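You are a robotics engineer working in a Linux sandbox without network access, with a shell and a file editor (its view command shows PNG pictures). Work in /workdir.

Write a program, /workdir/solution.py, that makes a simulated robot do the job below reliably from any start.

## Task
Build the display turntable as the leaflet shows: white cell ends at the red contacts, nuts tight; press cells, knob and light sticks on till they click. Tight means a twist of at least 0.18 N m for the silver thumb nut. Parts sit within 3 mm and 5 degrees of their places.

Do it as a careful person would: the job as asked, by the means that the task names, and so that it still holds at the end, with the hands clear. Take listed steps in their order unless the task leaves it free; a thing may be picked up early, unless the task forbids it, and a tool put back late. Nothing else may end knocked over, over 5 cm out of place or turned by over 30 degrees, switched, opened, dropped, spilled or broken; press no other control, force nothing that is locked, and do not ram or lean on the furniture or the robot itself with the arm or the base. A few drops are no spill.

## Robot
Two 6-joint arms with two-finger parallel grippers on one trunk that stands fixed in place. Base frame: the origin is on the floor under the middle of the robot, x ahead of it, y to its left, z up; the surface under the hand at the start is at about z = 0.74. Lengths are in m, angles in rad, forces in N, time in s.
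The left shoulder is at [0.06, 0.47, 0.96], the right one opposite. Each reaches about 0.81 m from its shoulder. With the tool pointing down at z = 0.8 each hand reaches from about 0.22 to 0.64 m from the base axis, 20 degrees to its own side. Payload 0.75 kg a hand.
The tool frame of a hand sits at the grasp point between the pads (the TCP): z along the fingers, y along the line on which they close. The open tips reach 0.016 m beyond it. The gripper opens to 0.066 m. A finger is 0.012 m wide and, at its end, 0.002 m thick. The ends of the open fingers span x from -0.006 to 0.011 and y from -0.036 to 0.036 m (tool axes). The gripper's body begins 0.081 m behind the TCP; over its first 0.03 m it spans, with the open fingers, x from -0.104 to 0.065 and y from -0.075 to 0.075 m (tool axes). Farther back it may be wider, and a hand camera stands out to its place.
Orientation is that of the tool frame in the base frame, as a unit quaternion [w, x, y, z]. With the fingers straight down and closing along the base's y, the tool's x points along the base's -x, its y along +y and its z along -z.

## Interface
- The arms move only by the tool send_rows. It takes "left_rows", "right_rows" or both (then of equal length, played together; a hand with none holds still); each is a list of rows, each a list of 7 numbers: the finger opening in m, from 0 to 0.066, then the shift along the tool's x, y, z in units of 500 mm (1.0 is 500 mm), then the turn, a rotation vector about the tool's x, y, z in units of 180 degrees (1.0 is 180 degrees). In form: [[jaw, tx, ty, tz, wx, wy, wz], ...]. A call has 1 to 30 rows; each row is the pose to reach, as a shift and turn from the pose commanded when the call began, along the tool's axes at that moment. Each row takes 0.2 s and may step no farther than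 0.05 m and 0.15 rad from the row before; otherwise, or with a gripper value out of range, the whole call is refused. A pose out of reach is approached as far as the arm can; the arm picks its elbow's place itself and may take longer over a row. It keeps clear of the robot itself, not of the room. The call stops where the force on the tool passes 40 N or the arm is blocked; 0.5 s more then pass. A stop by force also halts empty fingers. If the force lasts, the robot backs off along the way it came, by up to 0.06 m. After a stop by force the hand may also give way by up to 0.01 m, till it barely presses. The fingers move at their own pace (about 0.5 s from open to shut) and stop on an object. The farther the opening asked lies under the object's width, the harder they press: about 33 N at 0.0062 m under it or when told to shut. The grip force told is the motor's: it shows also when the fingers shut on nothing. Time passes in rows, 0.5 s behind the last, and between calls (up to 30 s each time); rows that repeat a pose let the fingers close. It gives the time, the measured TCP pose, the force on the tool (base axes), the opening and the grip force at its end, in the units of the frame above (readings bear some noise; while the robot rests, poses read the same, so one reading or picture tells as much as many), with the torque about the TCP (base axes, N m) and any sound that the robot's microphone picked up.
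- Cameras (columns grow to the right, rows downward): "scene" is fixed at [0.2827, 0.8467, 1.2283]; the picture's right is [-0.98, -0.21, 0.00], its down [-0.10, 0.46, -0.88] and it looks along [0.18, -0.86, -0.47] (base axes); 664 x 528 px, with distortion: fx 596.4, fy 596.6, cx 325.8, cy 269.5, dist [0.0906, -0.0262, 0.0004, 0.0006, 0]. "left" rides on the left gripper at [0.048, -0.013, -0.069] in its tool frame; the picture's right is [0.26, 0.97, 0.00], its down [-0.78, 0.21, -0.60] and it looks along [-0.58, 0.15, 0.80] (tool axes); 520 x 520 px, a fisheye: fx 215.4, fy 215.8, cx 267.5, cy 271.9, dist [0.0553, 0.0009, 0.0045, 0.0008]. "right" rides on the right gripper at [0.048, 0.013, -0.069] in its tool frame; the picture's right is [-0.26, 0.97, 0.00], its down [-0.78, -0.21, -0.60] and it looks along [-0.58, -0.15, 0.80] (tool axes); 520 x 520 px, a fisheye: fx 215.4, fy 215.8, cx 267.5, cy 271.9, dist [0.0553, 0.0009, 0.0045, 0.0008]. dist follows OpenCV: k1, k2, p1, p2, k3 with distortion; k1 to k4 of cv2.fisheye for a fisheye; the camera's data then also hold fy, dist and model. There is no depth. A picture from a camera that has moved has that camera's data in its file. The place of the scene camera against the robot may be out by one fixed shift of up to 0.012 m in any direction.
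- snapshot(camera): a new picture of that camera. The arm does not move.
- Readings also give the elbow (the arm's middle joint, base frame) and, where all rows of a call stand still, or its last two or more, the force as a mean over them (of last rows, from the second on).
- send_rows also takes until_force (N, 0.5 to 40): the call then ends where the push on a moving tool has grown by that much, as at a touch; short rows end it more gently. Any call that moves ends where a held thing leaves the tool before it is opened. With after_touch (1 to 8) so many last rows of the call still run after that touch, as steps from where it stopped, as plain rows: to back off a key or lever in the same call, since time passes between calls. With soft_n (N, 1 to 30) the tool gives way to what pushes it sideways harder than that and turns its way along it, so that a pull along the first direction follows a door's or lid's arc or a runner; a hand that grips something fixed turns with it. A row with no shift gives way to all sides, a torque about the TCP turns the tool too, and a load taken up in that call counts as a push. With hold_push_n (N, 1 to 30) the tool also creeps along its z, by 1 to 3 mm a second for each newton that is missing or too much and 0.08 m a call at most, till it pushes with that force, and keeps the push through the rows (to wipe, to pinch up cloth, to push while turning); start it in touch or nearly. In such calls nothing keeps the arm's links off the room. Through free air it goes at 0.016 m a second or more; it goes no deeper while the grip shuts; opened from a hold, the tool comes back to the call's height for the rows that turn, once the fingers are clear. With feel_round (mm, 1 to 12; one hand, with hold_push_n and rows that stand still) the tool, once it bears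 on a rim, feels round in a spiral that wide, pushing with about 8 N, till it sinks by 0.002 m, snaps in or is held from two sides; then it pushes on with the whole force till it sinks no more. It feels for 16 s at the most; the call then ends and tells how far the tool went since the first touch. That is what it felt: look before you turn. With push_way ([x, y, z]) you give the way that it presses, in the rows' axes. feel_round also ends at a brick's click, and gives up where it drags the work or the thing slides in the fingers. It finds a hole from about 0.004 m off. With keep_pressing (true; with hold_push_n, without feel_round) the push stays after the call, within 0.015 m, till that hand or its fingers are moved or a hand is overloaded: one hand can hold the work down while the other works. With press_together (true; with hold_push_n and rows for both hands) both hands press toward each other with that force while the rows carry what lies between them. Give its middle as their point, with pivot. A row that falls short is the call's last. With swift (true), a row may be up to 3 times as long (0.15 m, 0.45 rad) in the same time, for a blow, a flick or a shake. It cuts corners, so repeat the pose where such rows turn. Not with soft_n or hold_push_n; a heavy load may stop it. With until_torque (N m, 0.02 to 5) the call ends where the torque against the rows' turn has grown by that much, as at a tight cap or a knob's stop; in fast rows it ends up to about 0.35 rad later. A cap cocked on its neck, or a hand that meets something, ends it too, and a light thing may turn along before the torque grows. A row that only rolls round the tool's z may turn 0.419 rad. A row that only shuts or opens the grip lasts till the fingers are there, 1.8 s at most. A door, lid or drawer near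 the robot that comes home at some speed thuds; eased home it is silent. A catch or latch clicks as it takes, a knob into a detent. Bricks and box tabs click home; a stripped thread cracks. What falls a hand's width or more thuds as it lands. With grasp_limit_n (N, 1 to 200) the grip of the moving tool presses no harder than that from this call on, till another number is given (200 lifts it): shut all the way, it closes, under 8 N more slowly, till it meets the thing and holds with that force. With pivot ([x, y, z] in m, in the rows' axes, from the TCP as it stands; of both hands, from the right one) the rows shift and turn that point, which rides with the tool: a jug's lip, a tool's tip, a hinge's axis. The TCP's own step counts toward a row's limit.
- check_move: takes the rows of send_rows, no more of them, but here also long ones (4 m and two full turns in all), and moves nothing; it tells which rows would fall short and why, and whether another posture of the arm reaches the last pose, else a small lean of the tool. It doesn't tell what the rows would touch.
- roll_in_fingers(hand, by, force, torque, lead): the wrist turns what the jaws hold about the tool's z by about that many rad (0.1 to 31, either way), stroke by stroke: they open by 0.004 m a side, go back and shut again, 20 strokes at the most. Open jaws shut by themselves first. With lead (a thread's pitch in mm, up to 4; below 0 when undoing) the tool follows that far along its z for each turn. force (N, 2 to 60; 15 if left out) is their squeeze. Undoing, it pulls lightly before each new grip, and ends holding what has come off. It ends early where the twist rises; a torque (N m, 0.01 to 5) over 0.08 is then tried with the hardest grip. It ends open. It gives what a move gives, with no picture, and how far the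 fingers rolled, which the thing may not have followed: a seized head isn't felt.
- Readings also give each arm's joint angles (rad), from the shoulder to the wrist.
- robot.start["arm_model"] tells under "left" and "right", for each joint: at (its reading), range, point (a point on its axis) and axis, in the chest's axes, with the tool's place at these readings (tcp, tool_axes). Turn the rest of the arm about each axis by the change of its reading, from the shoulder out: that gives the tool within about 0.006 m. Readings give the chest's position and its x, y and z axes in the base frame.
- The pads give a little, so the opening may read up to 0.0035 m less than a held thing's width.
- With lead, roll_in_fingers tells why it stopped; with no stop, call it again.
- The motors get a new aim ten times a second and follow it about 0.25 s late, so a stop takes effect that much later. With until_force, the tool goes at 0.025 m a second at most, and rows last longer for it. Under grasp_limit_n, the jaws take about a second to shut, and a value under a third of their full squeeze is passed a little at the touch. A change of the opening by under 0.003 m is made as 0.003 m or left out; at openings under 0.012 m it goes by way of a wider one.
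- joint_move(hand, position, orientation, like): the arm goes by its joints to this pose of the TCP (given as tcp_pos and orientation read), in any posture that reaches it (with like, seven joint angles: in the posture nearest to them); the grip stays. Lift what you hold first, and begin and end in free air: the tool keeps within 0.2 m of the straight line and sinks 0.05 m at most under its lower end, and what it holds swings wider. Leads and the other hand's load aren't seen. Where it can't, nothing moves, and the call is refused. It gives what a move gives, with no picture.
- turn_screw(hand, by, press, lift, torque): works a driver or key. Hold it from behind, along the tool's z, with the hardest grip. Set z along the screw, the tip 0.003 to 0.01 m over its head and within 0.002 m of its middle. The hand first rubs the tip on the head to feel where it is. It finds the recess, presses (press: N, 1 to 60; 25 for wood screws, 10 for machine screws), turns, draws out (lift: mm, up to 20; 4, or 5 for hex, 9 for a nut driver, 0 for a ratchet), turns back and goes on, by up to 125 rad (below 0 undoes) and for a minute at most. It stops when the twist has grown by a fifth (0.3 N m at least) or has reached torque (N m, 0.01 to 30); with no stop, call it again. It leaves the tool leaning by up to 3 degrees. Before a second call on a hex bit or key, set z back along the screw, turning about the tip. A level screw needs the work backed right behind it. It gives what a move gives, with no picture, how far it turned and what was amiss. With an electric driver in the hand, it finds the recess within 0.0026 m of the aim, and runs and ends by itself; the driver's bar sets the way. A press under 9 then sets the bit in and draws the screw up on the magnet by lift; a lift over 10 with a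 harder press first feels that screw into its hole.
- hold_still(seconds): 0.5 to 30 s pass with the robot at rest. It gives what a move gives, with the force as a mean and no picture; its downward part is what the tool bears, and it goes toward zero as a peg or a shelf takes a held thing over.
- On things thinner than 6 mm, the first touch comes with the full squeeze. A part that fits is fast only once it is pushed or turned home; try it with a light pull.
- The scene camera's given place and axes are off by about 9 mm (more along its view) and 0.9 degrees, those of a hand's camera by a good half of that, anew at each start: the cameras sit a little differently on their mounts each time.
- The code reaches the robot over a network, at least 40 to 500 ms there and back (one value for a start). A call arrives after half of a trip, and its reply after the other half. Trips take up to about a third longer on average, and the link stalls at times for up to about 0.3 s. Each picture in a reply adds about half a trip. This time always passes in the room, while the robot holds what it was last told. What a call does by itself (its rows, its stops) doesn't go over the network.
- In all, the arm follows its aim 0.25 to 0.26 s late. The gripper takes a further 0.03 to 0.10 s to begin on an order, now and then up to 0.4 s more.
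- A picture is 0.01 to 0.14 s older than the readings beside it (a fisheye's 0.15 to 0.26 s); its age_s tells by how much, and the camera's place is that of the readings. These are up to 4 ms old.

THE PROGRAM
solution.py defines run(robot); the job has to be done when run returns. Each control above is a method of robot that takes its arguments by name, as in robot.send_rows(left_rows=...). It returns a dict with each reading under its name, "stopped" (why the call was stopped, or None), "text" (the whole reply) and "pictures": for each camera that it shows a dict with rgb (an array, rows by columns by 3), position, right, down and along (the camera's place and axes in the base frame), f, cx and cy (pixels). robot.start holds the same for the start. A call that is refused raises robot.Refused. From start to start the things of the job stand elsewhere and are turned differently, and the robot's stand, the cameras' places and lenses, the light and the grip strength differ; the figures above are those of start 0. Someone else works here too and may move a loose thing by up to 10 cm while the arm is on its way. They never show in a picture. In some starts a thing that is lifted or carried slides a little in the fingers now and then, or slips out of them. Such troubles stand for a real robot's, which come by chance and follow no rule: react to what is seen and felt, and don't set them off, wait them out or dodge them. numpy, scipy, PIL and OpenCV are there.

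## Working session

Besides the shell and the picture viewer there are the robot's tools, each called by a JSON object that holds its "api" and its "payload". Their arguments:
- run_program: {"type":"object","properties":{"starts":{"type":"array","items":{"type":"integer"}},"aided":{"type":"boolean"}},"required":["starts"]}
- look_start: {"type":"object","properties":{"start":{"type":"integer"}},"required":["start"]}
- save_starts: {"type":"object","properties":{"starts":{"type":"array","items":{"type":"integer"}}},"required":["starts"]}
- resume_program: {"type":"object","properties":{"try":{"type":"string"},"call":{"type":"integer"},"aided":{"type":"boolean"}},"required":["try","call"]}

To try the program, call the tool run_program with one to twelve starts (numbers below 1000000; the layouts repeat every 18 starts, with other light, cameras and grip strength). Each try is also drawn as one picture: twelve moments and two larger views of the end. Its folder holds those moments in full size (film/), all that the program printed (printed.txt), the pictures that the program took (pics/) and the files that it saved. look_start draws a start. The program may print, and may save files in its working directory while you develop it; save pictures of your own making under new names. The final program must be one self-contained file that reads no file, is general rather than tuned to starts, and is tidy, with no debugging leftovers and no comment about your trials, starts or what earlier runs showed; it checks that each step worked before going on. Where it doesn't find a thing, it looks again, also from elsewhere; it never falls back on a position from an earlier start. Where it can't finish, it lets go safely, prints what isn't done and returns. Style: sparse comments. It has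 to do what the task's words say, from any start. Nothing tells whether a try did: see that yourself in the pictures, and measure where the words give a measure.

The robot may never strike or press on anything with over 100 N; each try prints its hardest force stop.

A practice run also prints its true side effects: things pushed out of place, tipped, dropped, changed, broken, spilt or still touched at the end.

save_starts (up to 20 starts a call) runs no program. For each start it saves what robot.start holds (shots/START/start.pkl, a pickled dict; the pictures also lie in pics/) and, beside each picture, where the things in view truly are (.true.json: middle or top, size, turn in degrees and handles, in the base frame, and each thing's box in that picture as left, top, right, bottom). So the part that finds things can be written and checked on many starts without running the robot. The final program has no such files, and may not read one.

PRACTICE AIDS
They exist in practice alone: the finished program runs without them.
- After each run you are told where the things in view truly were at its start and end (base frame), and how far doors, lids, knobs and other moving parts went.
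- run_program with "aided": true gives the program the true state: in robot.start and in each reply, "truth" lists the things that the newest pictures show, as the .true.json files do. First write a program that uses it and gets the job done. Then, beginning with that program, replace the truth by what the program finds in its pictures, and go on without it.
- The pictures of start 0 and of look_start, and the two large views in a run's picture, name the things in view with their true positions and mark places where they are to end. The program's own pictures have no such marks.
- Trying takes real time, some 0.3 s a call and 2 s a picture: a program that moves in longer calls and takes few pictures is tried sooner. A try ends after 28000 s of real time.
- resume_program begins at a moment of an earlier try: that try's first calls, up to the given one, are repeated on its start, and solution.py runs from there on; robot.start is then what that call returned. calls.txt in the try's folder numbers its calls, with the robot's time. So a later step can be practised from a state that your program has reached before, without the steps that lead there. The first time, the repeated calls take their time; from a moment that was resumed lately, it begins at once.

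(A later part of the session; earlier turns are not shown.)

```bash
cd /workdir && cat src/h_parts.py src/i_rig.py src/j_job.py
```

```text
# ---------------------------------------------------------------- parts and grips

PINCH = np.array([2, 0, 10]) * MM
FINGER_RINGS = [(16, -3, 9, 2.5), (11, -5, 10, 5), (6, -7, 11, 7), (0, -9, 12, 9), (-7, -12, 13, 12), (-14, -14, 15, 15),
                (-22, -17, 17, 19), (-32, -21, 19, 28), (-44, -25, 22, 39), (-58, -28, 23, 39)]
PALM = [(x, y, -81) for x in np.linspace(-104, 65, 14) for y in np.linspace(-75, 75, 11)]
PALM += [(x, y, -62) for x in (40, 52, 64) for y in (-26, -13, 0, 13, 26)]
LYING = pose(R=rot_y(np.pi / 2))


def gripper_points(jaw):
    fingers = [(x, side * (jaw / MM / 2 + y), z) for z, x0, x1, thick in FINGER_RINGS
               for x in np.linspace(x0, x1, 3 if z > -10 else 5) for y in (thick / 3, thick) for side in SIDES]
    return np.array(fingers + PALM) * MM


def grip(x, y, floor, heading=0, tilt=0):
    """Tool pose that pinches at (x, y) with the fingertips at the height floor (mm, degrees)."""
    R = rot_z(heading * DEG) @ rot_y(-tilt * DEG) @ TOOL_DOWN
    drop = 7 * np.cos(tilt * DEG) + max(6 * np.sin(tilt * DEG), -4 * np.sin(tilt * DEG))
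    return pose(np.array([x, y, floor + drop]) * MM - R @ PINCH, R)


def turns(*degrees):
    return [pose(R=rot_z(a * DEG)) for a in degrees]


def lifted(T, height):
    return pose(T[:3, 3] + height * UP, T[:3, :3])


class Part:
    """A kind of part. Its grips are tool poses in its frame, its twins the turns that leave it as it is.

    It meets its seat entry mm above it, and can be seated about leeway mm beyond an upright hand's reach."""

    def __init__(self, name, side, body, width, grips, twins, entry, leeway, click=False):
        self.name, self.side, self.body, self.width = name, side, body, width * MM
        self.grips, self.twins, self.entry, self.leeway, self.click = grips, twins, entry * MM, leeway * MM, click


ROUND, TILTS = turns(*range(0, 360, 15)), (0, 4, 8, 12, 16, 20, 24, 28, 32, 36)
BOTH_WAYS = [(heading, tilt) for heading in (0, 180) for tilt in (0, 6, 12, 18, 24, -6, -12)]


def upright(floor, tilts=TILTS):
    return [grip(0, 0, floor, 0, tilt) for tilt in tilts]


def lying(floor, heading, ways=BOTH_WAYS):
    return [inv(LYING) @ grip(0, 0, floor, heading + way, tilt) for way, tilt in ways]


ROLLS = turns(0, -8, 8, -16, 16)
PARTS = {
    'motor': Part('motor', 'right', MOTOR, 28, [grip(-2, 0, 3.5, *way) for way in BOTH_WAYS], turns(0), 7.5, 40),
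    'cell': Part('cell', 'right', CELL, 25, lying(-6, 0), ROLLS, 17.6, 40, True),
    'orange': Part('orange gear', 'right', ORANGE_GEAR, 16, upright(24), ROUND, 18, 100),
    'blue': Part('blue gear', 'right', BLUE_GEAR, 16, upright(9), ROUND, 18, 100),
    'green': Part('green gear', 'right', GREEN_GEAR, 16, upright(9), ROUND, 18, 100),
    'deck': Part('deck', 'left', DECK, 30, [grip(0, 0, 6.5, h, t) for h in range(0, 360, 15) for t in (0, 6, 12)], turns(0), 25, 40),
    'nut': Part('thumb nut', 'left', NUT, 25, upright(5), ROUND, 10, 12),
    'wheel': Part('wheel', 'left', WHEEL, 16, lying(-1, 90), ROLLS, 4.5, 60),
    'knob': Part('knob', 'right', KNOB, 20, upright(3), ROUND, 9.8, 60, True),
    'platter': Part('platter', 'right', PLATTER, 43, upright(8.5), ROUND, 6.5, 100),
    'stick': Part('light stick', 'left', STICK, 16, upright(40), ROUND, 7.2, 60, True),
    'backdrop': Part('backdrop', 'left', BACKDROP, 4, [grip(x, 0, 85, *way) for x in (0, -25, 25) for way in BOTH_WAYS],
                     turns(0, 180), 9.5, 50),
}


def strain(hand, T, rise):
    """How awkward it is for the arm to stand at T and to rise from there; infinite if it cannot."""
    low, high = inverse(hand.sign, T), inverse(hand.sign, lifted(T, rise))
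    if low is None or high is None or min(low[2], high[2]) < 0.4:
        return np.inf
    if np.any(low < JOINT_LOW + 0.12) or np.any(low > JOINT_HIGH - 0.12):
        return np.inf
    lean = np.arccos(-T[2, 2])
    return (lean / 0.4) ** 2 + (low[5] / 2.8) ** 2 + (max(0.95 - min(low[2], high[2]), 0) / 0.35) ** 2


def crowding(T, points, scene):
    points = apply(T, points)
    room = min([points[:, 2].min() - TABLE_Z] + [body.distance(apply(inv(at), points)) for body, at in scene
                                                 if norm(at[:3, 3] - T[:3, 3]) < 0.26])
    return np.inf if room < 0.5 * MM else (max(6 * MM - room, 0) / (3 * MM)) ** 2


def best_twin(hand, part, T, hold, scene, rise, jaw):
    """Cost and pose of the twin of T that the hand takes best with this hold."""
    points, best = gripper_points(jaw), (np.inf, None)
    options = [(strain(hand, T @ twin @ hold, rise), T @ twin) for twin in part.twins]
    for cost, twin in sorted(options, key=lambda option: option[0]):
        if cost < best[0]:
            cost += crowding(twin @ hold, points, scene)
            best = min(best, (cost, twin), key=lambda option: option[0])
    return best


# ---------------------------------------------------------------- the turntable

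DECK_SEAT = pose([0, 0, 45 * MM])


def seat(x, y, z, yaw=0.0, lay=np.eye(4)):
    return pose(np.array([x, y, z]) * MM, rot_z(yaw)) @ lay


STEPS = [('motor', seat(*CRADLE, 5, np.pi / 2)), *[('cell', seat(*at, 22, 0, LYING)) for at in BEDS],
         *[(gear, seat(*at, 23)) for gear, at in PINS.items()], ('deck', DECK_SEAT),
         *[('nut', seat(*at, 50)) for at in POSTS],
         *[('wheel', seat(x, y, 57, np.arctan2(y, x), LYING)) for x, y in POCKETS],
         ('knob', seat(*SHAFT, 52.8)), ('platter', seat(0, 0, 64)), *[('stick', seat(*at, 53.1)) for at in PEGS],
         ('backdrop', seat(*SLOT, 50))]


class Rig:
    """The base and what has been built on it."""

    def __init__(self, T):
        self.T, self.built = T, []

    def has(self, kind):
        return any(name == kind for name, _ in self.built)

    def scene(self, T=None):
        T = self.T if T is None else T
        return [(BASE, T)] + [(PARTS[name].body, T @ at) for name, at in self.built]

    def see(self, view, shift=3.0, turn=1.5, others=()):
        """Refits the pose from a view; returns the fit."""
        body, at = (DECK, DECK_SEAT) if self.has('deck') else (BASE, np.eye(4))
        rest = [item for item in self.scene() if item[0] is not body]
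        found = locate(view, body, self.T @ at, [shift, shift, 2], [0.6, 0.6, turn], [*rest, *others])
        if found.score > 0.4:
            self.T = found.T @ inv(at)
        return found


# ---------------------------------------------------------------- the job

SWING = 58 * DEG
LAG = np.array([0.1, 0.08, 0.06, 0.01, 0.03, 0.01])
CALIBRATION_VIEWS = [(-0.1, 0, 0.17, 0, 0), (-0.02, 0, 0.13, 0.55, 0), (-0.06, 0.04, 0.15, 0.1, 1.6),
                     (-0.06, -0.04, 0.15, 0.3, -1.6), (-0.2, 0, 0.17, 0.7, 0), (-0.08, 0, 0.12, 0, 0.3)]


def reaching(hand, p, tilt=0.0, spin=0.0):
    """Tool pose at p that leans no more than it must."""
    for lean in np.arange(tilt, 1.1, 0.02):
        T = hand.aimed(p, lean, spin)
        q = inverse(hand.sign, T)
        if q is not None and q[2] > 0.6:
            return T
    return hand.raised(T, 0)


class Job:
    def __init__(self, robot):
        self.robot, self.hands = robot, {side: Hand(robot, side) for side in ('left', 'right')}
        self.rig, self.loose, self.groups, self.held = None, [], [], None
        self.front, self.gap = None, None

    def scene(self):
        return self.rig.scene() + [(PARTS[name].body, T) for name, T in self.loose]

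    def park(self, *hands):
        play({hand: hand.plan(self.route(hand, hand.aimed(np.array([0.3, 0.4 * hand.sign, 0.95])))) for hand in hands})

    def route(self, hand, T):
        """The way to T, just high enough to pass over everything."""
        load = np.array([[0, 0, 0.018]])
        if self.held and self.held[0] is hand:
            load = np.vstack([load, apply(inv(self.held[2]), self.held[1].body.corners())])
        load = np.vstack([load @ at[:3, :3].T for at in (hand.tool, T)])
        line, top = np.linspace(hand.tool[:2, 3], T[:2, 3], 20), TABLE_Z + 0.035
        for body, at in self.scene():
            corners = apply(at, body.corners())
            middle = corners[:, :2].mean(0)
            if norm(line - middle).min() < norm(corners[:, :2] - middle).max() + norm(load[:, :2]).max() + 0.04:
                top = max(top, corners[:, 2].max())
        return hand.route(T, top + 0.018 - load[:, 2].min())

    def travel(self, hand, T):
        return hand.follow(self.route(hand, T))

    def calibrate(self):
        group = []
        for hand in self.hands.values():
            out = unit((self.rig.T[:3, 3] - shoulder(hand.sign)) * [1, 1, 0])
            for along, across, height, tilt, spin in CALIBRATION_VIEWS:
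                p = self.rig.T[:3, 3] + along * out + across * np.cross(UP, out) + height * UP
                self.travel(hand, reaching(hand, p, tilt, spin))
                view = hand.look()
                found = locate(view, BASE, self.rig.T, 9, 2.5)
                found = locate(view, BASE, found.T, 3, 1.5)
                if found.score > 0.5:
                    group.append((view, found))
            self.park(hand)
        self.groups.append(group)
        self.rig.T, miss = calibrate(self.hands.values(), self.groups)
        note('calibrated', len(group), miss, self.rig.T[:2, 3], yaw_of(self.rig.T) / DEG)

    # ---- moving the base

    def lane(self, yaw):
        """The range of y in which the base, so turned, clears both trays."""
        half = 0.105 * abs(np.sin(yaw)) + 0.085 * abs(np.cos(yaw)) + 0.016
        middle = np.mean(self.gap)
        return min(self.gap[0] + half, middle), max(self.gap[1] - half, middle)

    def stretch(self, T, steps):
        """How hard it is to reach the seats of these steps with the base at T."""
        cost = 0
        for kind, at in steps:
            part, p = PARTS[kind], (T @ at)[:3, 3]
            over = {hand.side: max(norm((p - shoulder(hand.sign))[:2]) - 0.565, 0) / part.leeway for hand in self.hands.values()}
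            cost += min(over['left'] ** 2, over['right'] ** 2 + 0.3) if kind == 'nut' else over[part.side] ** 2
        return cost

    def stance(self, steps):
        """The best pose of the base for these steps, counting the work of turning it."""
        now = yaw_of(self.rig.T)
        poses = [on_table(self.front, y, yaw) for yaw in now + np.arange(-180, 180, 3) * DEG for y in np.linspace(*self.lane(yaw), 5)]
        return min(poses, key=lambda T: self.stretch(T, steps) + 0.25 * abs(wrap(yaw_of(T) - now)))

    def glide(self, place, turn):
        start, yaw = self.rig.T[:2, 3], yaw_of(self.rig.T)
        poses = []
        for t in np.linspace(0, 1, int(max(norm(place - start) / 0.008, abs(turn) / 0.06)) + 3):
            x, y = start + t * (place - start)
            poses.append(on_table(x, y + (np.clip(y, *self.lane(yaw + t * turn)) - y) * min(5 * t, 1), yaw + t * turn))
        return poses

    def handle(self, hand, spot, poses, least):
        """The tool's pose on the base that holds an upright spot through these poses, its pads facing the pull."""
        way, middle = [apply(T, np.array([*spot[:2], 0]) * MM) for T in poses], len(poses) // 2
        out, pull = way[middle] - shoulder(hand.sign), unit(way[middle + 1] - way[middle - 1])
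        heading = (np.arctan2(out[1], out[0]) - yaw_of(poses[middle])) / DEG
        holds = [grip(*spot[:3], heading + aside, tilt) for tilt in range(least, 46, 4) for aside in range(-45, 46, 15)]
        costs = [max(strain(hand, T @ hold, 0.025) for T in poses[::4] + poses[-1:]) - 1.5 * (pull @ (poses[middle] @ hold)[:3, 1]) ** 2
                 for hold in holds]
        if min(costs) == np.inf:
            raise Trouble('the base is out of reach')
        return holds[np.argmin(costs)]

    def haul(self, spots, place, turn):
        """Slides and turns the base, each hand holding its spot (x, y, floor, width)."""
        hands, top = list(spots), self.rig.T[2, 3] + 0.115
        holds = {hand: self.handle(hand, spot, self.glide(place, turn), 24 * (len(spots) - 1)) for hand, spot in spots.items()}
        set_jaws(dict.fromkeys(hands, OPEN), wait=False)
        play({hand: hand.plan(self.route(hand, hand.raised(self.rig.T @ holds[hand], top))) for hand in hands})
        for hand, spot in spots.items():
            found = self.rig.see(hand.look())
            T = self.rig.T @ holds[hand]
            hand.jaw = spot[3] * MM + 0.014
            above = hand.raised(T, top - 0.03)
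            hand.follow(hand.path(hand.tool, above) + hand.path(above, T), 0.02)
            hand.settle(T, 1.2 * MM, 2)
            hand.set_jaw(0)
            note('handle', hand.side, found.score, hand.miss(T) / MM, hand.width / MM, np.arccos(-T[2, 2]) / DEG)
        poses = self.glide(place, turn)
        holds = {hand: inv(poses[0]) @ hand.tool for hand in hands}
        lag = {hand: hand.aim - hand.q for hand in hands}
        guesses = [self.rig.T]
        for stretch in filter(len, np.split(np.array(poses[1:]), [2, 4, *range(7, len(poses), 3)]) + [poses[-1:]]):
            paths = {hand: [hand.joints(T @ holds[hand]) + lag[hand] for T in stretch] for hand in hands}
            held = play({hand: hand.ramp(hand.aim, path[0], 0.015) + path[1:] for hand, path in paths.items()})
            T = np.mean([hand.tool @ inv(holds[hand]) for hand in hands], 0)
            guesses.append(on_table(*T[:2, 3], yaw_of(T)))
            if not held:
                break
            lag = {hand: np.clip(hand.aim - hand.q, -LAG, LAG) for hand in hands}
        play({hand: hand.ramp(hand.aim, hand.q + hand.friction(hand.q)[0], 0.02) for hand in hands})
        set_jaws({hand: spot[3] * MM + 0.014 for hand, spot in spots.items()})
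        play({hand: hand.plan(hand.path(hand.tool, hand.raised(hand.tool, top))) for hand in hands})
        set_jaws(dict.fromkeys(hands, OPEN))
        view = hands[0].look()
        for self.rig.T in guesses[:-5:-1]:
            if self.rig.see(view, 10, 6).score > 0.5:
                note('after haul', (self.rig.T - poses[-1])[:3, 3] / MM, wrap(yaw_of(self.rig.T) - yaw_of(poses[-1])) / DEG)
                return
        raise Trouble('lost the base')

    def arrange(self, steps):
        """Brings the base to where the seats of these steps are within reach."""
        left, right = self.hands.values()
        goal = self.stance(steps)
        note('stance', goal[:2, 3], yaw_of(goal) / DEG, self.stretch(goal, steps), self.stretch(self.rig.T, steps))
        for _ in range(8):
            place, rest = goal[:2, 3], wrap(yaw_of(goal) - yaw_of(self.rig.T))
            if self.stretch(self.rig.T, steps) < self.stretch(goal, steps) + 0.6:
                break
            if abs(rest) < 3 * DEG or self.rig.T[0, 3] > self.front + 0.03:
                hand = min(left, right, key=lambda hand: norm(self.rig.T[:3, 3] - shoulder(hand.sign)))
                self.park(left if hand is right else right)
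                self.haul({hand: (0, 0, 26, 6)}, place, 0)
                continue
            angles = [(wrap(yaw_of(self.rig.T) + np.arctan2(y, x) - np.pi / 2), x, y) for x, y in POSTS]
            strokes = [(np.clip(a + rest, -SWING, SWING) - a, x, y) for a, x, y in angles if abs(a) < SWING + 0.02]
            turn, x, y = max(strokes, key=lambda stroke: stroke[0] / rest)
            self.haul({left: (x, y, 26, 14), right: (-x, -y, 26, 14)}, place, turn)
        self.park(left, right)

    # ---- parts

    def choose(self, hand, part, T, target):
        """The hold that suits both the pick at T and the seat at target, with the twins of both poses."""
        options, scene = [], self.scene()
        for hold in part.grips:
            first, source = best_twin(hand, part, T, hold, scene, 0.025, part.width + 0.012)
            if first < min([np.inf] + [option[0] for option in options]):
                second, goal = best_twin(hand, part, target, hold, scene, part.entry + 0.012, part.width + 0.007)
                options.append((first + second, hold, source, goal))
        if not options or min(option[0] for option in options) == np.inf:
            raise Trouble(f'no way to hold the {part.name}')
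        return min(options, key=lambda option: option[0])[1:]

    def refit(self, view, shift=(2, 0.4, 1.5), turn=(1, 3, 1)):
        """Measures how the held part sits in the fingers."""
        hand, part, hold = self.held
        camera = hand.camera(view.q)
        scene = [(body, inv(camera) @ at) for body, at in [(TABLE, TABLE_TOP)] + self.scene()]
        doubt = freedom(inv(hand.mount) @ pose(PINCH), np.array(shift) * MM, np.array(turn) * DEG)
        found = view.fit_body(part.body, inv(hand.mount) @ inv(hold), doubt, scene)
        fitted = inv(hand.mount @ found.T)
        log_fit(view, part.body, found, self.scene())
        note('  in hand', found.score, found.count, (inv(fitted) - inv(hold))[:3, 3] / MM, rotvec(fitted[:3, :3].T @ hold[:3, :3]) / DEG)
        if found.score > 0.4:
            self.held = hand, part, fitted
        return found

    def pick(self, hand, part, T, hold):
        hand.jaw = OPEN
        self.travel(hand, hand.raised(T @ hold, (T @ hold)[2, 3] + 0.035))
        found = locate(hand.look(), part.body, T, [5, 5, 1], [1, 1, 5], self.scene())
        note('pick', part.name, found.score, found.count, (found.T - T)[:3, 3] / MM, rotvec(found.T[:3, :3] @ T[:3, :3].T) / DEG, 'lean', np.arccos(-(T @ hold)[2, 2]) / DEG)
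        T = found.T
        hand.jaw = min(part.width + 0.012, OPEN)
        hand.follow(hand.path(hand.tool, lifted(T @ hold, 0.022)) + hand.path(lifted(T @ hold, 0.022), T @ hold))
        hand.settle(T @ hold, 1 * MM, 3)
        hand.set_jaw(0)
        note('  gripped', hand.miss(T @ hold) / MM, hand.width / MM)
        hold = inv(T) @ hand.tool
        hold[:3, 3] += hold[:3, 1] * inv(hold)[1, 3]
        self.held = hand, part, hold
        hand.line(lifted(hand.tool, 0.025))

    def approach(self, at, height):
        """Brings the held part over its seat on the base."""
        hand, part, hold = self.held
        self.travel(hand, lifted(self.rig.T @ at @ hold, part.entry + 0.012))
        view = hand.look()
        self.refit(view)
        found = self.rig.see(view, others=[(part.body, hand.tool @ inv(self.held[2]))])
        T = lifted(self.rig.T @ at @ self.held[2], height)
        hand.line(T)
        first = hand.miss(T)
        hand.settle(T, 0.4 * MM)
        note('  over seat', found.score, first / MM, hand.miss(T) / MM)

    def lower(self, T):
        """Lowers the tool to T, rubbing the part about where it catches on its seat's rim."""
        hand, part, hold = self.held
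        out = unit((T[:3, 3] - shoulder(hand.sign)) * [1, 1, 0])
        across = np.cross(UP, out)
        hand.line(lifted(T, max(part.entry - 0.007, -0.003)), 0.005)
        note('  landed', hand.miss(T) @ np.array([out, across, UP]).T / MM)
        for reach in (2.0, 3.0):
            if hand.miss(T)[2] < part.entry - 0.0032:
                break
            centre = -hand.miss(T) * [1, 1, 0]
            hand.rub([centre + reach * MM * ((-1) ** k * out + 0.7 * side * across) for k, side in enumerate([0, 0, 0.5, 1, 0.5, 0, -0.5, -1, -0.5])] + [centre])
            note('  rubbed', hand.miss(T) @ np.array([out, across, UP]).T / MM)
        if hand.miss(T)[2] < part.entry - 0.0032 and part.entry > 0.005:
            hand.line(lifted(T, -0.002), 0.006)
            note('  down', hand.miss(T) @ np.array([out, across, UP]).T / MM)
        return hand.miss(T)[2]

    def release(self):
        hand, part, hold = self.held
        hand.relax()
        hand.set_jaw(part.width + 0.007)
        self.held = None
        hand.line(lifted(hand.tool, 0.025))
        hand.set_jaw(OPEN)

    def check(self, hand, part, at):
        view = hand.look()
        seen = self.rig.see(view, others=[(part.body, self.rig.T @ at)])
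        found = locate(view, part.body, self.rig.T @ at, [2, 2, 4], [3, 3, 3], self.scene())
        D = inv(self.rig.T) @ found.T
        note('  check', seen.score, found.score, found.count, (D - at)[:3, 3] / MM, rotvec(D[:3, :3] @ at[:3, :3].T) / DEG)
```

```bash
cd /workdir && cat dev/hooks.py dev/x4.py dev/x5.py dev/lv.py dev/env.py dev/mk.sh dev/mont.py dev/ortho.py
```

```text
# ================================================================ DEV ONLY
import pickle, time, io, os, traceback
np.set_printoptions(precision=2, suppress=True, linewidth=220)


def _fmt(a):
    if isinstance(a, (float, np.floating)):
        return f'{a:.3g}' if abs(a) < 100 else f'{a:.0f}'
    if isinstance(a, np.ndarray):
        return '[' + ' '.join(_fmt(float(x)) if abs(x) < 0.95 and a.size < 3 else f'{x:.1f}' for x in a.ravel()) + ']'
    if isinstance(a, (list, tuple)):
        return '(' + ' '.join(map(_fmt, a)) + ')'
    return str(a)


class Proxy:
    def __init__(self, robot, calls=0):
        self.robot, self.start, self.Refused, self.calls, self.t = robot, robot.start, robot.Refused, calls, 0
        self.truth = robot.start.get('truth', [])
        self.last = robot.start

    def __getattr__(self, name):
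        def call(**k):
            o = getattr(self.robot, name)(**k)
            self.calls += 1
            self.t = o.get('t', self.t)
            self.last = o
            if o.get('truth'):
                self.truth = o['truth']
            txt = o.get('text', '')
            extra = [l for l in txt.split('\n') if l and not any(l.startswith(x) for x in ('t:', 'left', 'right', 'chest'))]
            if name != 'snapshot' and (o.get('stopped') or any(w in txt for w in ('sound', 'short', 'click', 'thud'))):
                print(f'   #{self.calls} {name}:', ' | '.join(extra)[:260])
            return o
        return call


PROXY = [None]
LOG = []


def note(*a):
    print(f'{PROXY[0].calls}@{PROXY[0].t:.0f}', *map(_fmt, a))


_locate = locate


def locate(view, body, T, shift, turn, others=()):
    f = _locate(view, body, T, shift, turn, others)
    name = next((k for k, v in globals().items() if v is body), '?')
    LOG.append(dict(call=view.call, name=name, prior=T, T=f.T, seen=f.seen, score=f.score, count=f.count, shift=shift, turn=turn,
                    others=[(next((k for k, v in globals().items() if v is b), '?'), at) for b, at in others]))
    return f


def log_fit(view, body, f, others):
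    name = next((k for k, v in globals().items() if v is body), '?')
    LOG.append(dict(call=view.call, name=name, T=view.hand.camera(view.q) @ f.T, seen=f.T, score=f.score, count=f.count,
                    others=[(next((k for k, v in globals().items() if v is b), '?'), at) for b, at in others]))


_look = Hand.look
VIEWS = {}


def _dev_look(self):
    v = _look(self)
    v.call = PROXY[0].calls
    pic = PROXY[0].last['pictures'][self.side]
    VIEWS[v.call] = dict(side=self.side, pic={k: (cv2.imencode('.png', x)[1] if k == 'rgb' else x) for k, x in pic.items()}, q=v.q,
                         cam=self.camera(v.q), mount=self.mount, w=self.width, truth=PROXY[0].truth)
    return v


Hand.look = _dev_look


def _flat(o, memo):
    if isinstance(o, Proxy): return ('@', 'robot')
    if isinstance(o, Part): return ('@', 'part', next(k for k, v in PARTS.items() if v is o))
    if isinstance(o, Body): return ('@', 'body', next(k for k, v in globals().items() if v is o))
    if isinstance(o, (Hand, Rig, Job, Fit, View)):
        if id(o) in memo: return ('@', 'ref', id(o))
        memo.add(id(o))
        d = dict(hand=o.hand, q=o.q) if isinstance(o, View) else o.__dict__
        return ('@', 'obj', id(o), type(o).__name__, {k: _flat(v, memo) for k, v in d.items()})
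    if isinstance(o, (list, tuple)): return type(o)(_flat(x, memo) for x in o)
    if isinstance(o, dict): return {k: _flat(v, memo) for k, v in o.items()}
    return o


def _unflat(o, memo):
    if isinstance(o, tuple) and len(o) > 1 and isinstance(o[0], str) and o[0] == '@':
        if o[1] == 'robot': return PROXY[0]
        if o[1] == 'part': return PARTS[o[2]]
        if o[1] == 'body': return globals()[o[2]]
        if o[1] == 'ref': return memo[o[2]]
        x = memo[o[2]] = object.__new__(globals()[o[3]])
        for k, v in o[4].items(): x.__dict__[k] = _unflat(v, memo)
        return x
    if isinstance(o, (list, tuple)): return type(o)(_unflat(x, memo) for x in o)
    if isinstance(o, dict): return {k: _unflat(v, memo) for k, v in o.items()}
    return o


def checkpoint(job, label=''):
    pickle.dump(_flat(job, set()), open(f'state_{PROXY[0].calls}.pkl', 'wb'))
    print(f'== checkpoint {PROXY[0].calls} t={PROXY[0].t:.0f} {label}')


def restore(robot, folder, call):
    PROXY[0] = Proxy(robot, call)
    job = _unflat(pickle.load(open(f'/workdir/runs/{folder}/state_{call}.pkl', 'rb')), {})
    return job


def truths(name, truth=None):
    return [t for t in (truth or PROXY[0].truth) if t['name'] == name]


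def run(robot):
    PROXY[0] = Proxy(robot)
    try:
        main(robot)
    except Exception:
        print(traceback.format_exc()[-900:])
    pickle.dump((LOG, VIEWS), open('log.pkl', 'wb')); pickle.dump(MOVES, open('moves.pkl', 'wb'))


NAMES = dict(motor='gear motor', cell='round cell', orange='orange gear', blue='blue gear', green='green gear', deck='plywood deck',
             nut='silver thumb nut', wheel='red wheel', platter='round platter', backdrop='green backdrop')


def truth_parts(job, tr):
    """Loose parts from the start's truth, in the calibrated frame."""
    b = truths('turntable base', tr)[0]
    off = job.rig.T[:2, 3] - b['centre'][:2]
    def P(t, z=None, dyaw=0): return pose([*(np.array(t['centre'][:2]) + off), t['foot_top_z'][0] if z is None else z], rot_z((t['yaw'] + dyaw) * DEG))
    out = []
    for kind in ('motor', 'orange', 'blue', 'green', 'deck', 'platter', 'backdrop'):
        t = truths(NAMES[kind], tr)
        if t: out.append((kind, P(t[0])))
    D = dict(out)['deck']; K = dict(out)['backdrop']
    out += [('cell', P(t, 0.757) @ LYING) for t in truths('round cell', tr)]
    out += [('nut', pose([*apply(D, [x, -0.12, 0])[:2], 0.744])) for x in (0.09, 0.03, -0.03, -0.09)]
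    out += [('wheel', pose([*apply(D, [x, -0.165, 0])[:2], 0.751], D[:3, :3] @ rot_z(np.pi / 2)) @ LYING) for x in (0.09, 0.03, -0.03, -0.09)]
    out += [('stick', pose(apply(K, [x, 0, 0]))) for x in (0.1, -0.1)]
    G = dict(out)['green']
    out.append(('knob', pose(apply(G, [0.172, -0.075, 0]))))
    job.loose = out
    job.gap = (G[1, 3] + 0.051, D[1, 3] - 0.131)
    job.front = max(0.262 + round((D[0, 3] - off[0] - 0.505) / 0.05 - 0.1) * 0.05 + 0.095, 0.365) + off[0]


def begin():
    job = Job(PROXY[0]); tr = PROXY[0].start['truth']
    b = truths('turntable base', tr)[0]; job.rig = Rig(on_table(*b['centre'][:2], b['yaw'] * DEG))
    for h in job.hands.values(): h.jump(h.joints(h.aimed(np.array([0.3, 0.4 * h.sign, 0.98]))))
    job.calibrate()
    truth_parts(job, tr)
    return job


def take(job, i):
    kind, at = STEPS[i]; part = PARTS[kind]; hand = job.hands[part.side]
    k = next(k for k, (n, _) in enumerate(job.loose) if n == kind)
    T = job.loose.pop(k)[1]
    hold, T, goal = job.choose(hand, part, T, job.rig.T @ at)
    at = inv(job.rig.T) @ goal
    job.pick(hand, part, T, hold)
    return hand, part, at


MOVES = []
_play = play


def play(plans, **k):
    before = {a: (a.q.copy(), a.aim.copy()) for a in plans}
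    ok = _play(plans, **k)
    for a in plans:
        MOVES.append(dict(call=PROXY[0].calls, t=PROXY[0].t, side=a.side, q0=before[a][0], aim0=before[a][1], aims=np.array(plans[a]), q=a.q.copy(), ok=ok,
                          force=a.force, torque=a.torque, w=a.width, offset=a.offset))
    return ok


def said(n=400):
    txt = PROXY[0].last.get('text', '')
    print('   >', ' | '.join(l for l in txt.split('\n') if l and not any(l.startswith(x) for x in ('t:', 'left', 'right', 'chest')))[:n])


def tell(name, side):
    o = PROXY[0].snapshot(camera=side)
    print('   truth', [(t['centre'], t['tilt'], t['yaw']) for t in o['truth'] if t['name'] == name])


def trials(job, at, n, spread=2.5, seed=0):
    hand, part, hold = job.held; rng = np.random.default_rng(seed)
    for k in range(n):
        T = job.rig.T @ at @ job.held[2]; d = np.r_[rng.uniform(-spread, spread, 2), 0] * MM
        out = unit((T[:3, 3] - shoulder(hand.sign)) * [1, 1, 0]); A = np.array([out, np.cross(UP, out), UP])
        S = pose(T[:3, 3] + d @ A, T[:3, :3])
        hand.line(lifted(S, part.entry + 0.004)); hand.settle(lifted(S, part.entry + 0.004), 0.7 * MM, 1)
        hand.line(lifted(S, max(part.entry - 0.007, -0.003)), 0.005)
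        note('trial', d[:2] / MM, '->', A @ hand.miss(T) / MM)
        hand.line(lifted(S, part.entry + 0.010))


def finish(job, i, hand, part, at):
    job.check(hand, part, at); job.rig.built.append((STEPS[i][0], at)); checkpoint(job, f'done {i}')

def main(robot):
    job = restore(robot, '017_start1', 28)
    for i in range(3):
        if i < 2: job.arrange(STEPS[:1] if i == 0 else STEPS[1:3]); checkpoint(job, 'arranged')
        hand, part, at = take(job, i)
        job.approach(at, part.entry + 0.003); checkpoint(job, 'over')
        T = job.rig.T @ at @ job.held[2]
        for h in (part.entry - 0.003, 0.004, -0.001):
            hand.line(lifted(T, h), 0.005); note('  down', h / MM, hand.miss(T) / MM, hand.force)
        if part.click:
            for f in (6, 12, 18, 24, 30):
                hand.heard = ''; hand.bear(f); note('  bear', f, hand.miss(T) / MM, hand.force)
                if 'click' in hand.heard: break
        job.release(); job.check(hand, part, at); job.rig.built.append((STEPS[i][0], at)); checkpoint(job, 'done')

def main(robot):
    job = restore(robot, '022_start1', 155)
    hand, part, at = take(job, 2); job.approach(at, part.entry + 0.003); checkpoint(job)
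    for d in (2.5, -2.5, 0):
        T = job.rig.T @ at @ job.held[2]; S = pose(T[:3, 3] + job.rig.T[:3, 0] * d * MM, T[:3, :3])
        hand.line(lifted(S, part.entry + 0.003)); hand.settle(lifted(S, part.entry + 0.003), 0.7 * MM, 2)
        note('offset', d); job.lower(S if d else T); job.refit(hand.look(), (2, 0.4, 2), (1, 10, 1))
        if d: hand.line(lifted(T, part.entry + 0.012)); job.refit(hand.look(), (2, 0.4, 2), (1, 10, 1))
    job.release(); job.check(hand, part, at); tell('round cell', 'right')
"""lv.py run call [call...] : overlays of the fits logged for these snapshot calls -> dev/m1.png"""
from env import *
import sys
def load(run):
    return pickle.load(open(glob.glob(f'/workdir/runs/{run}*/log.pkl')[0],'rb'))
def getview(v):
    pic=dict(v['pic']); pic['rgb']=cv2.imdecode(pic['rgb'],1)
    return View(pic,finger_blockers(v['mount'],v['w']))
def show(run,calls,h=170,s=1.6,cols=3,out='/workdir/dev/m1.png',c=(267,272),bare=False):
    LOG,V=load(run); ims=[];labs=[]
    for k in calls:
        k=max(x for x in V if x<=k); v=V[k]; view=getview(v); items=[]; lab=f'{k}'
        last={}
        for l in LOG:
            if l['call']==k: last[(l['name'],tuple((l['T'][:2,3]*40).round()))]=l
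        for l in last.values():
            back=inv(v['cam'])
            oth=[(TABLE,back@TABLE_TOP)]+[(globals()[n],back@at) for n,at in l['others'] if n!='?']
            if l['name']!='?': items.append((view.edges(globals()[l['name']],l['seen'],oth),l['seen'])); lab+=f" {l['name'][:5]} {l['score']:.2f}"
        ims.append(overlay(view,[] if bare else items,c,h,s)); labs.append(lab)
    mont(ims,out,min(cols,len(ims)),labs)
if __name__=='__main__':
    a=[x for x in sys.argv[2:] if '=' not in x]; kw={x.split('=')[0]:eval(x.split('=')[1]) for x in sys.argv[2:] if '=' in x}
    show(sys.argv[1],[int(x) for x in a],**kw)
import sys,glob,pickle
sys.path.insert(0,'/workdir/dev')
for _f in sorted(glob.glob('/workdir/src/[a-y]_*.py')): exec(compile(open(_f).read(),_f,'exec'))
from mont import mont,crop
from mont import norm as bright
np.set_printoptions(precision=2,suppress=True,linewidth=200)
def quat_R(q): return Rotation.from_quat([q[1],q[2],q[3],q[0]]).as_matrix()
def overlay(view,items,c=(267,265),h=130,s=2):
    im=crop(bright(view.rgb),c,h,s)
    for e,T in items:
        if not len(e): continue
        uv=view.lens.project(apply(T,e.points)); gap,cl=view.offsets(e,uv,1.5)
        for p,g,k in zip(uv,gap,cl):
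            q=(p-np.array(c)+h)*s+(s-1)/2
            cv2.circle(im,(int(q[0]*16),int(q[1]*16)),int(16*(0.6 if s<3 else 1.0)),(0,255,0) if (k>0.3 and abs(g)<0.9) else (255,0,0),-1,cv2.LINE_AA,4)
    return im
#!/bin/bash
# mk.sh script.py : solution.py = pieces + dev hooks + script
cd /workdir; cat src/[a-y]_*.py dev/hooks.py "$@" > solution.py; python3 -c "import ast;ast.parse(open('solution.py').read())"
import numpy as np, cv2
from PIL import Image
def norm(im):
    im=im.astype(float); return np.clip((im/np.percentile(im,97))**0.75*235,0,255).astype('u1')
def mont(ims,path,cols=3,labels=None):
    ims=[np.ascontiguousarray(i) for i in ims]
    if labels is not None:
        for i,l in zip(ims,labels): cv2.putText(i,str(l),(4,16),0,0.55,(255,255,0),1,cv2.LINE_AA)
    while len(ims)%cols: ims.append(ims[0]*0)
    Image.fromarray(np.vstack([np.hstack(ims[i:i+cols]) for i in range(0,len(ims),cols)])).save(path)
def crop(im,c,h,s):
    M=np.array([[s,0,-(c[0]-h)*s+(s-1)/2],[0,s,-(c[1]-h)*s+(s-1)/2]],float)
    return cv2.warpAffine(im,M,(int(2*h*s),int(2*h*s)),flags=cv2.INTER_CUBIC)
from lv import *
def ortho(v,z=0.742,x0=0.15,x1=0.8,y0=-0.55,y1=0.6,res=0.001):
    view=getview(v); X,Y=np.meshgrid(np.arange(x1,x0,-res),np.arange(y1,y0,-res),indexing='ij')
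    P=apply(inv(v['cam']),np.stack([X,Y,X*0+z],-1)); r=unit(P)
    ok=view.clear(r.reshape(-1,3)).reshape(X.shape); im=sample(bright(view.rgb),view.lens.project(P))
    w=ok*(v['cam'][2,3]-z)/norm(P)**3
    return im,w
if __name__=='__main__':
    LOG,V=load(sys.argv[1]); ks=[k for k in V if k<=int(sys.argv[2])]
    # cameras with the final calibration
    st=pickle.load(open(glob.glob(f'/workdir/runs/{sys.argv[1]}*/state_{sys.argv[2]}.pkl')[0],'rb'))
    H={k:h[4] for k,h in st[4]['hands'].items()}
    best=None
    for k in ks:
        v=dict(V[k]); h=H[v['side']]; v['cam']=forward(h['sign'],v['q']+h['offset'])[0]@h['mount']
        im,w=ortho(v)
        if best is None: best,bw=im*0,w*0
        best[w>bw]=im[w>bw]; bw=np.maximum(w,bw)
    for x in np.arange(0.2,0.8,0.05): cv2.line(best,(0,int((0.8-x)*1000)),(12,int((0.8-x)*1000)),(255,255,0)); cv2.putText(best,f'{x:.2f}',(14,int((0.8-x)*1000)+4),0,0.4,(255,255,0))
    for y in np.arange(-0.5,0.6,0.05): cv2.line(best,(int((0.6-y)*1000),0),(int((0.6-y)*1000),12),(255,255,0)); cv2.putText(best,f'{y:.2f}',(int((0.6-y)*1000)-15,24),0,0.35,(255,255,0))
    cv2.imwrite('m1.png',best[...,::-1])
```

View /workdir/start0/pics/000_scene.png

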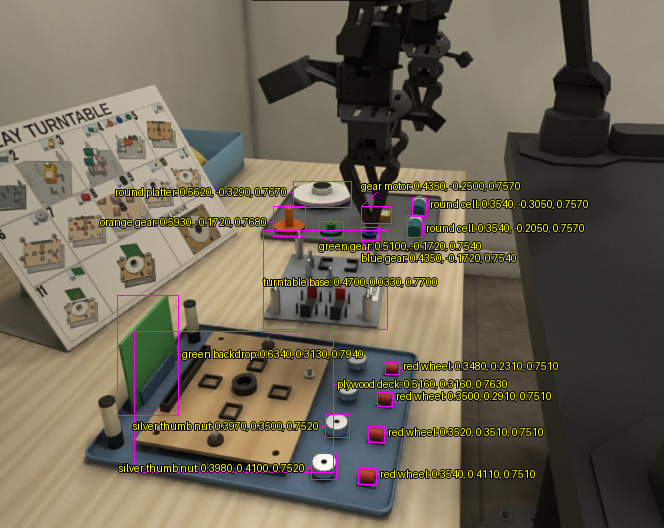

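View /workdir/dev/leaf1.png

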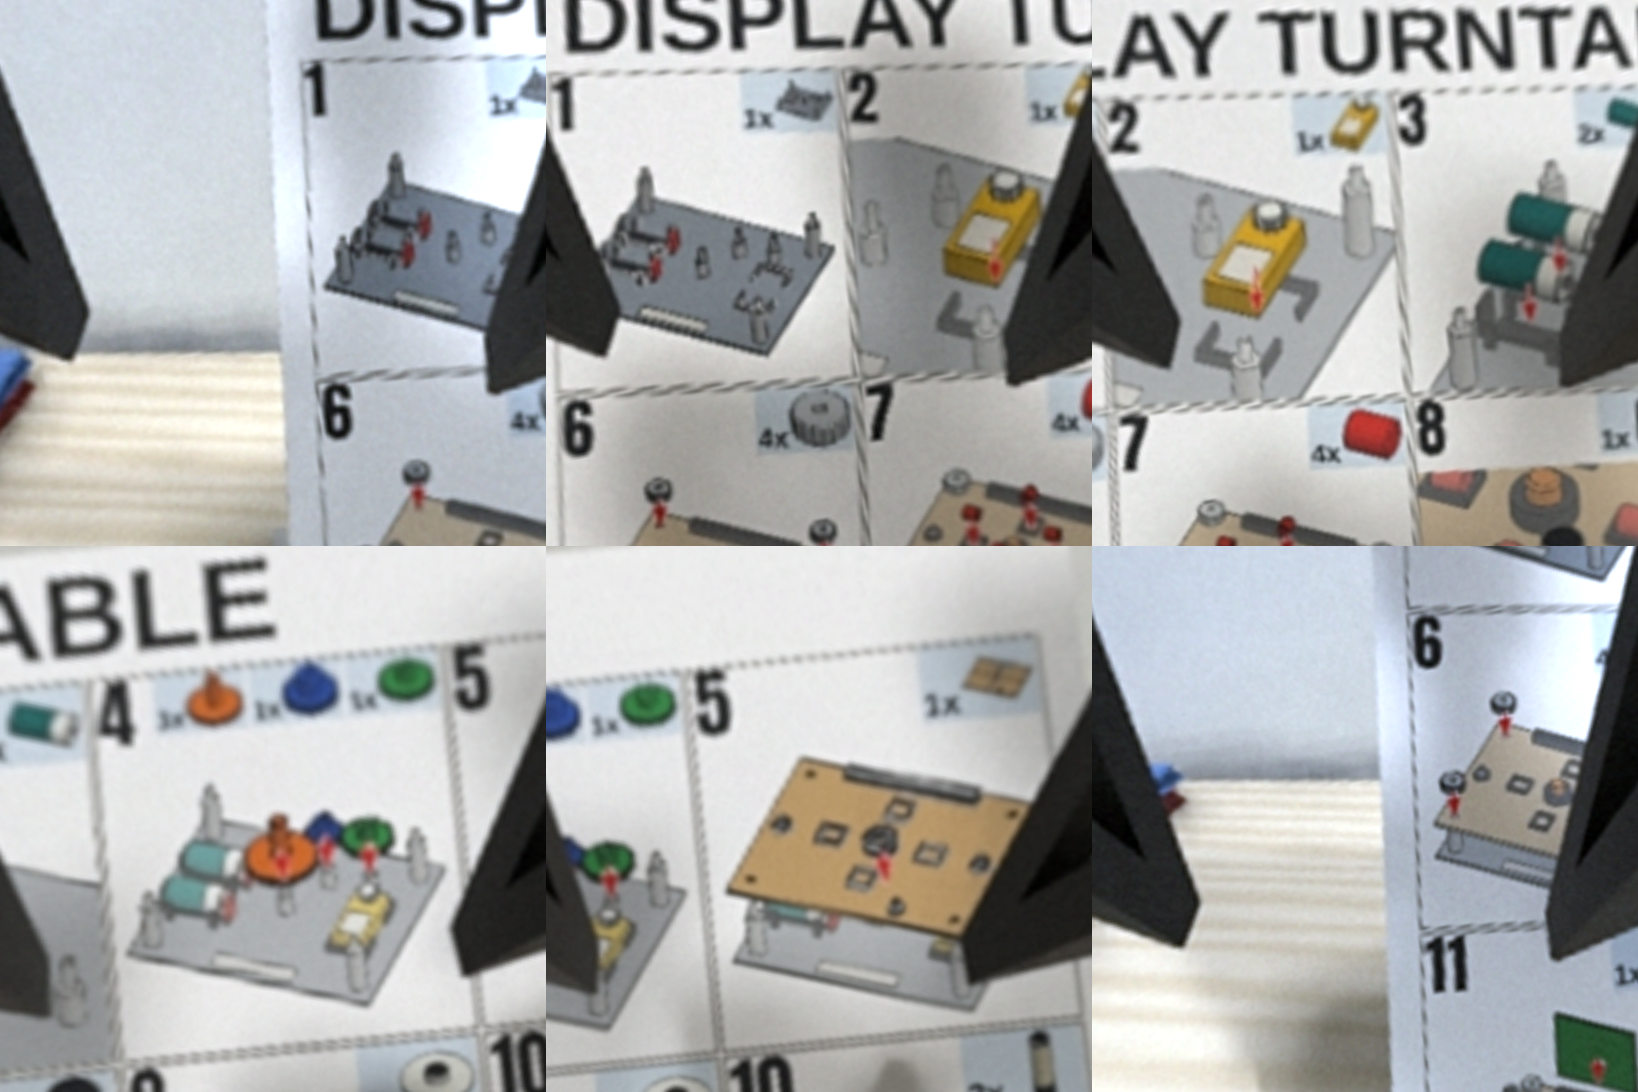

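```bash
cd /workdir && ls runs runs/023_start1 | head -80; cat runs/023_start1/printed.txt | tail -50
```

```text
runs:
002_start1
003_start0
004_start11
004_start14
005_start14
006_start2
006_start3
006_start7
008_start2
008_start3
009_start3
009_start7
010_start3
010_start7
011_start3
011_start7
012_start3
013_start16
013_start2
014_start1
015_start1
016_start1
017_start1
018_start1
019_start1
020_start1
021_start1
022_start1
023_start1

runs/023_start1:
calls.txt
film
film.png
log.pkl
moves.pkl
pics
printed.txt
solution.py
state_170.pkl
158@276 pick cell 0.529 93 [-0.1 -1.6 -2.7] [0.5 -0.0 0.3] lean 0
161@281   gripped [0.7 0.8 -1.2] 24.2
165@291   in hand 0.632 54 [0.2 0.4 -0.7] [0.0 0.6 0.7]
170@297   over seat 0.654 [0.2 1.5 -0.3] [0.4 1.3 2.3]
== checkpoint 170 t=297 
172@299 offset 2.5
173@300   landed [-0.1 -0.9 14.8]
174@307   rubbed [-4.7 -2.0 7.1]
175@308   down [-3.3 -2.7 6.3]
176@308   in hand 0.753 54 [-1.1 -0.3 1.0] [0.1 -9.3 -0.6]
178@310   in hand 0.516 56 [1.1 0.3 -1.1] [-0.0 2.1 0.6]
181@315 offset -2.5
182@316   landed [-2.1 1.5 8.3]
183@317   down [-0.4 0.5 5.6]
184@317   in hand 0.742 52 [-0.6 -0.2 0.7] [0.0 0.4 -0.1]
186@319   in hand 0.763 52 [0.6 0.3 -0.6] [0.0 0.4 0.1]
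189@323 offset 0
190@324   landed [2.2 0.4 14.8]
191@331   rubbed [-3.7 0.2 5.9]
192@332   down [-3.5 -0.2 4.4]
193@332   in hand 0.873 47 [-0.6 -0.4 0.4] [0.0 -6.7 -0.2]
198@338   check 0.712 0.935 85 [-0.1 -0.1 4.4] [0.0 -5.1 1.8]
   truth [([0.379, -0.017, 0.763], 10, 88.0), ([0.423, -0.019, 0.77], 8, 91.0)]
```

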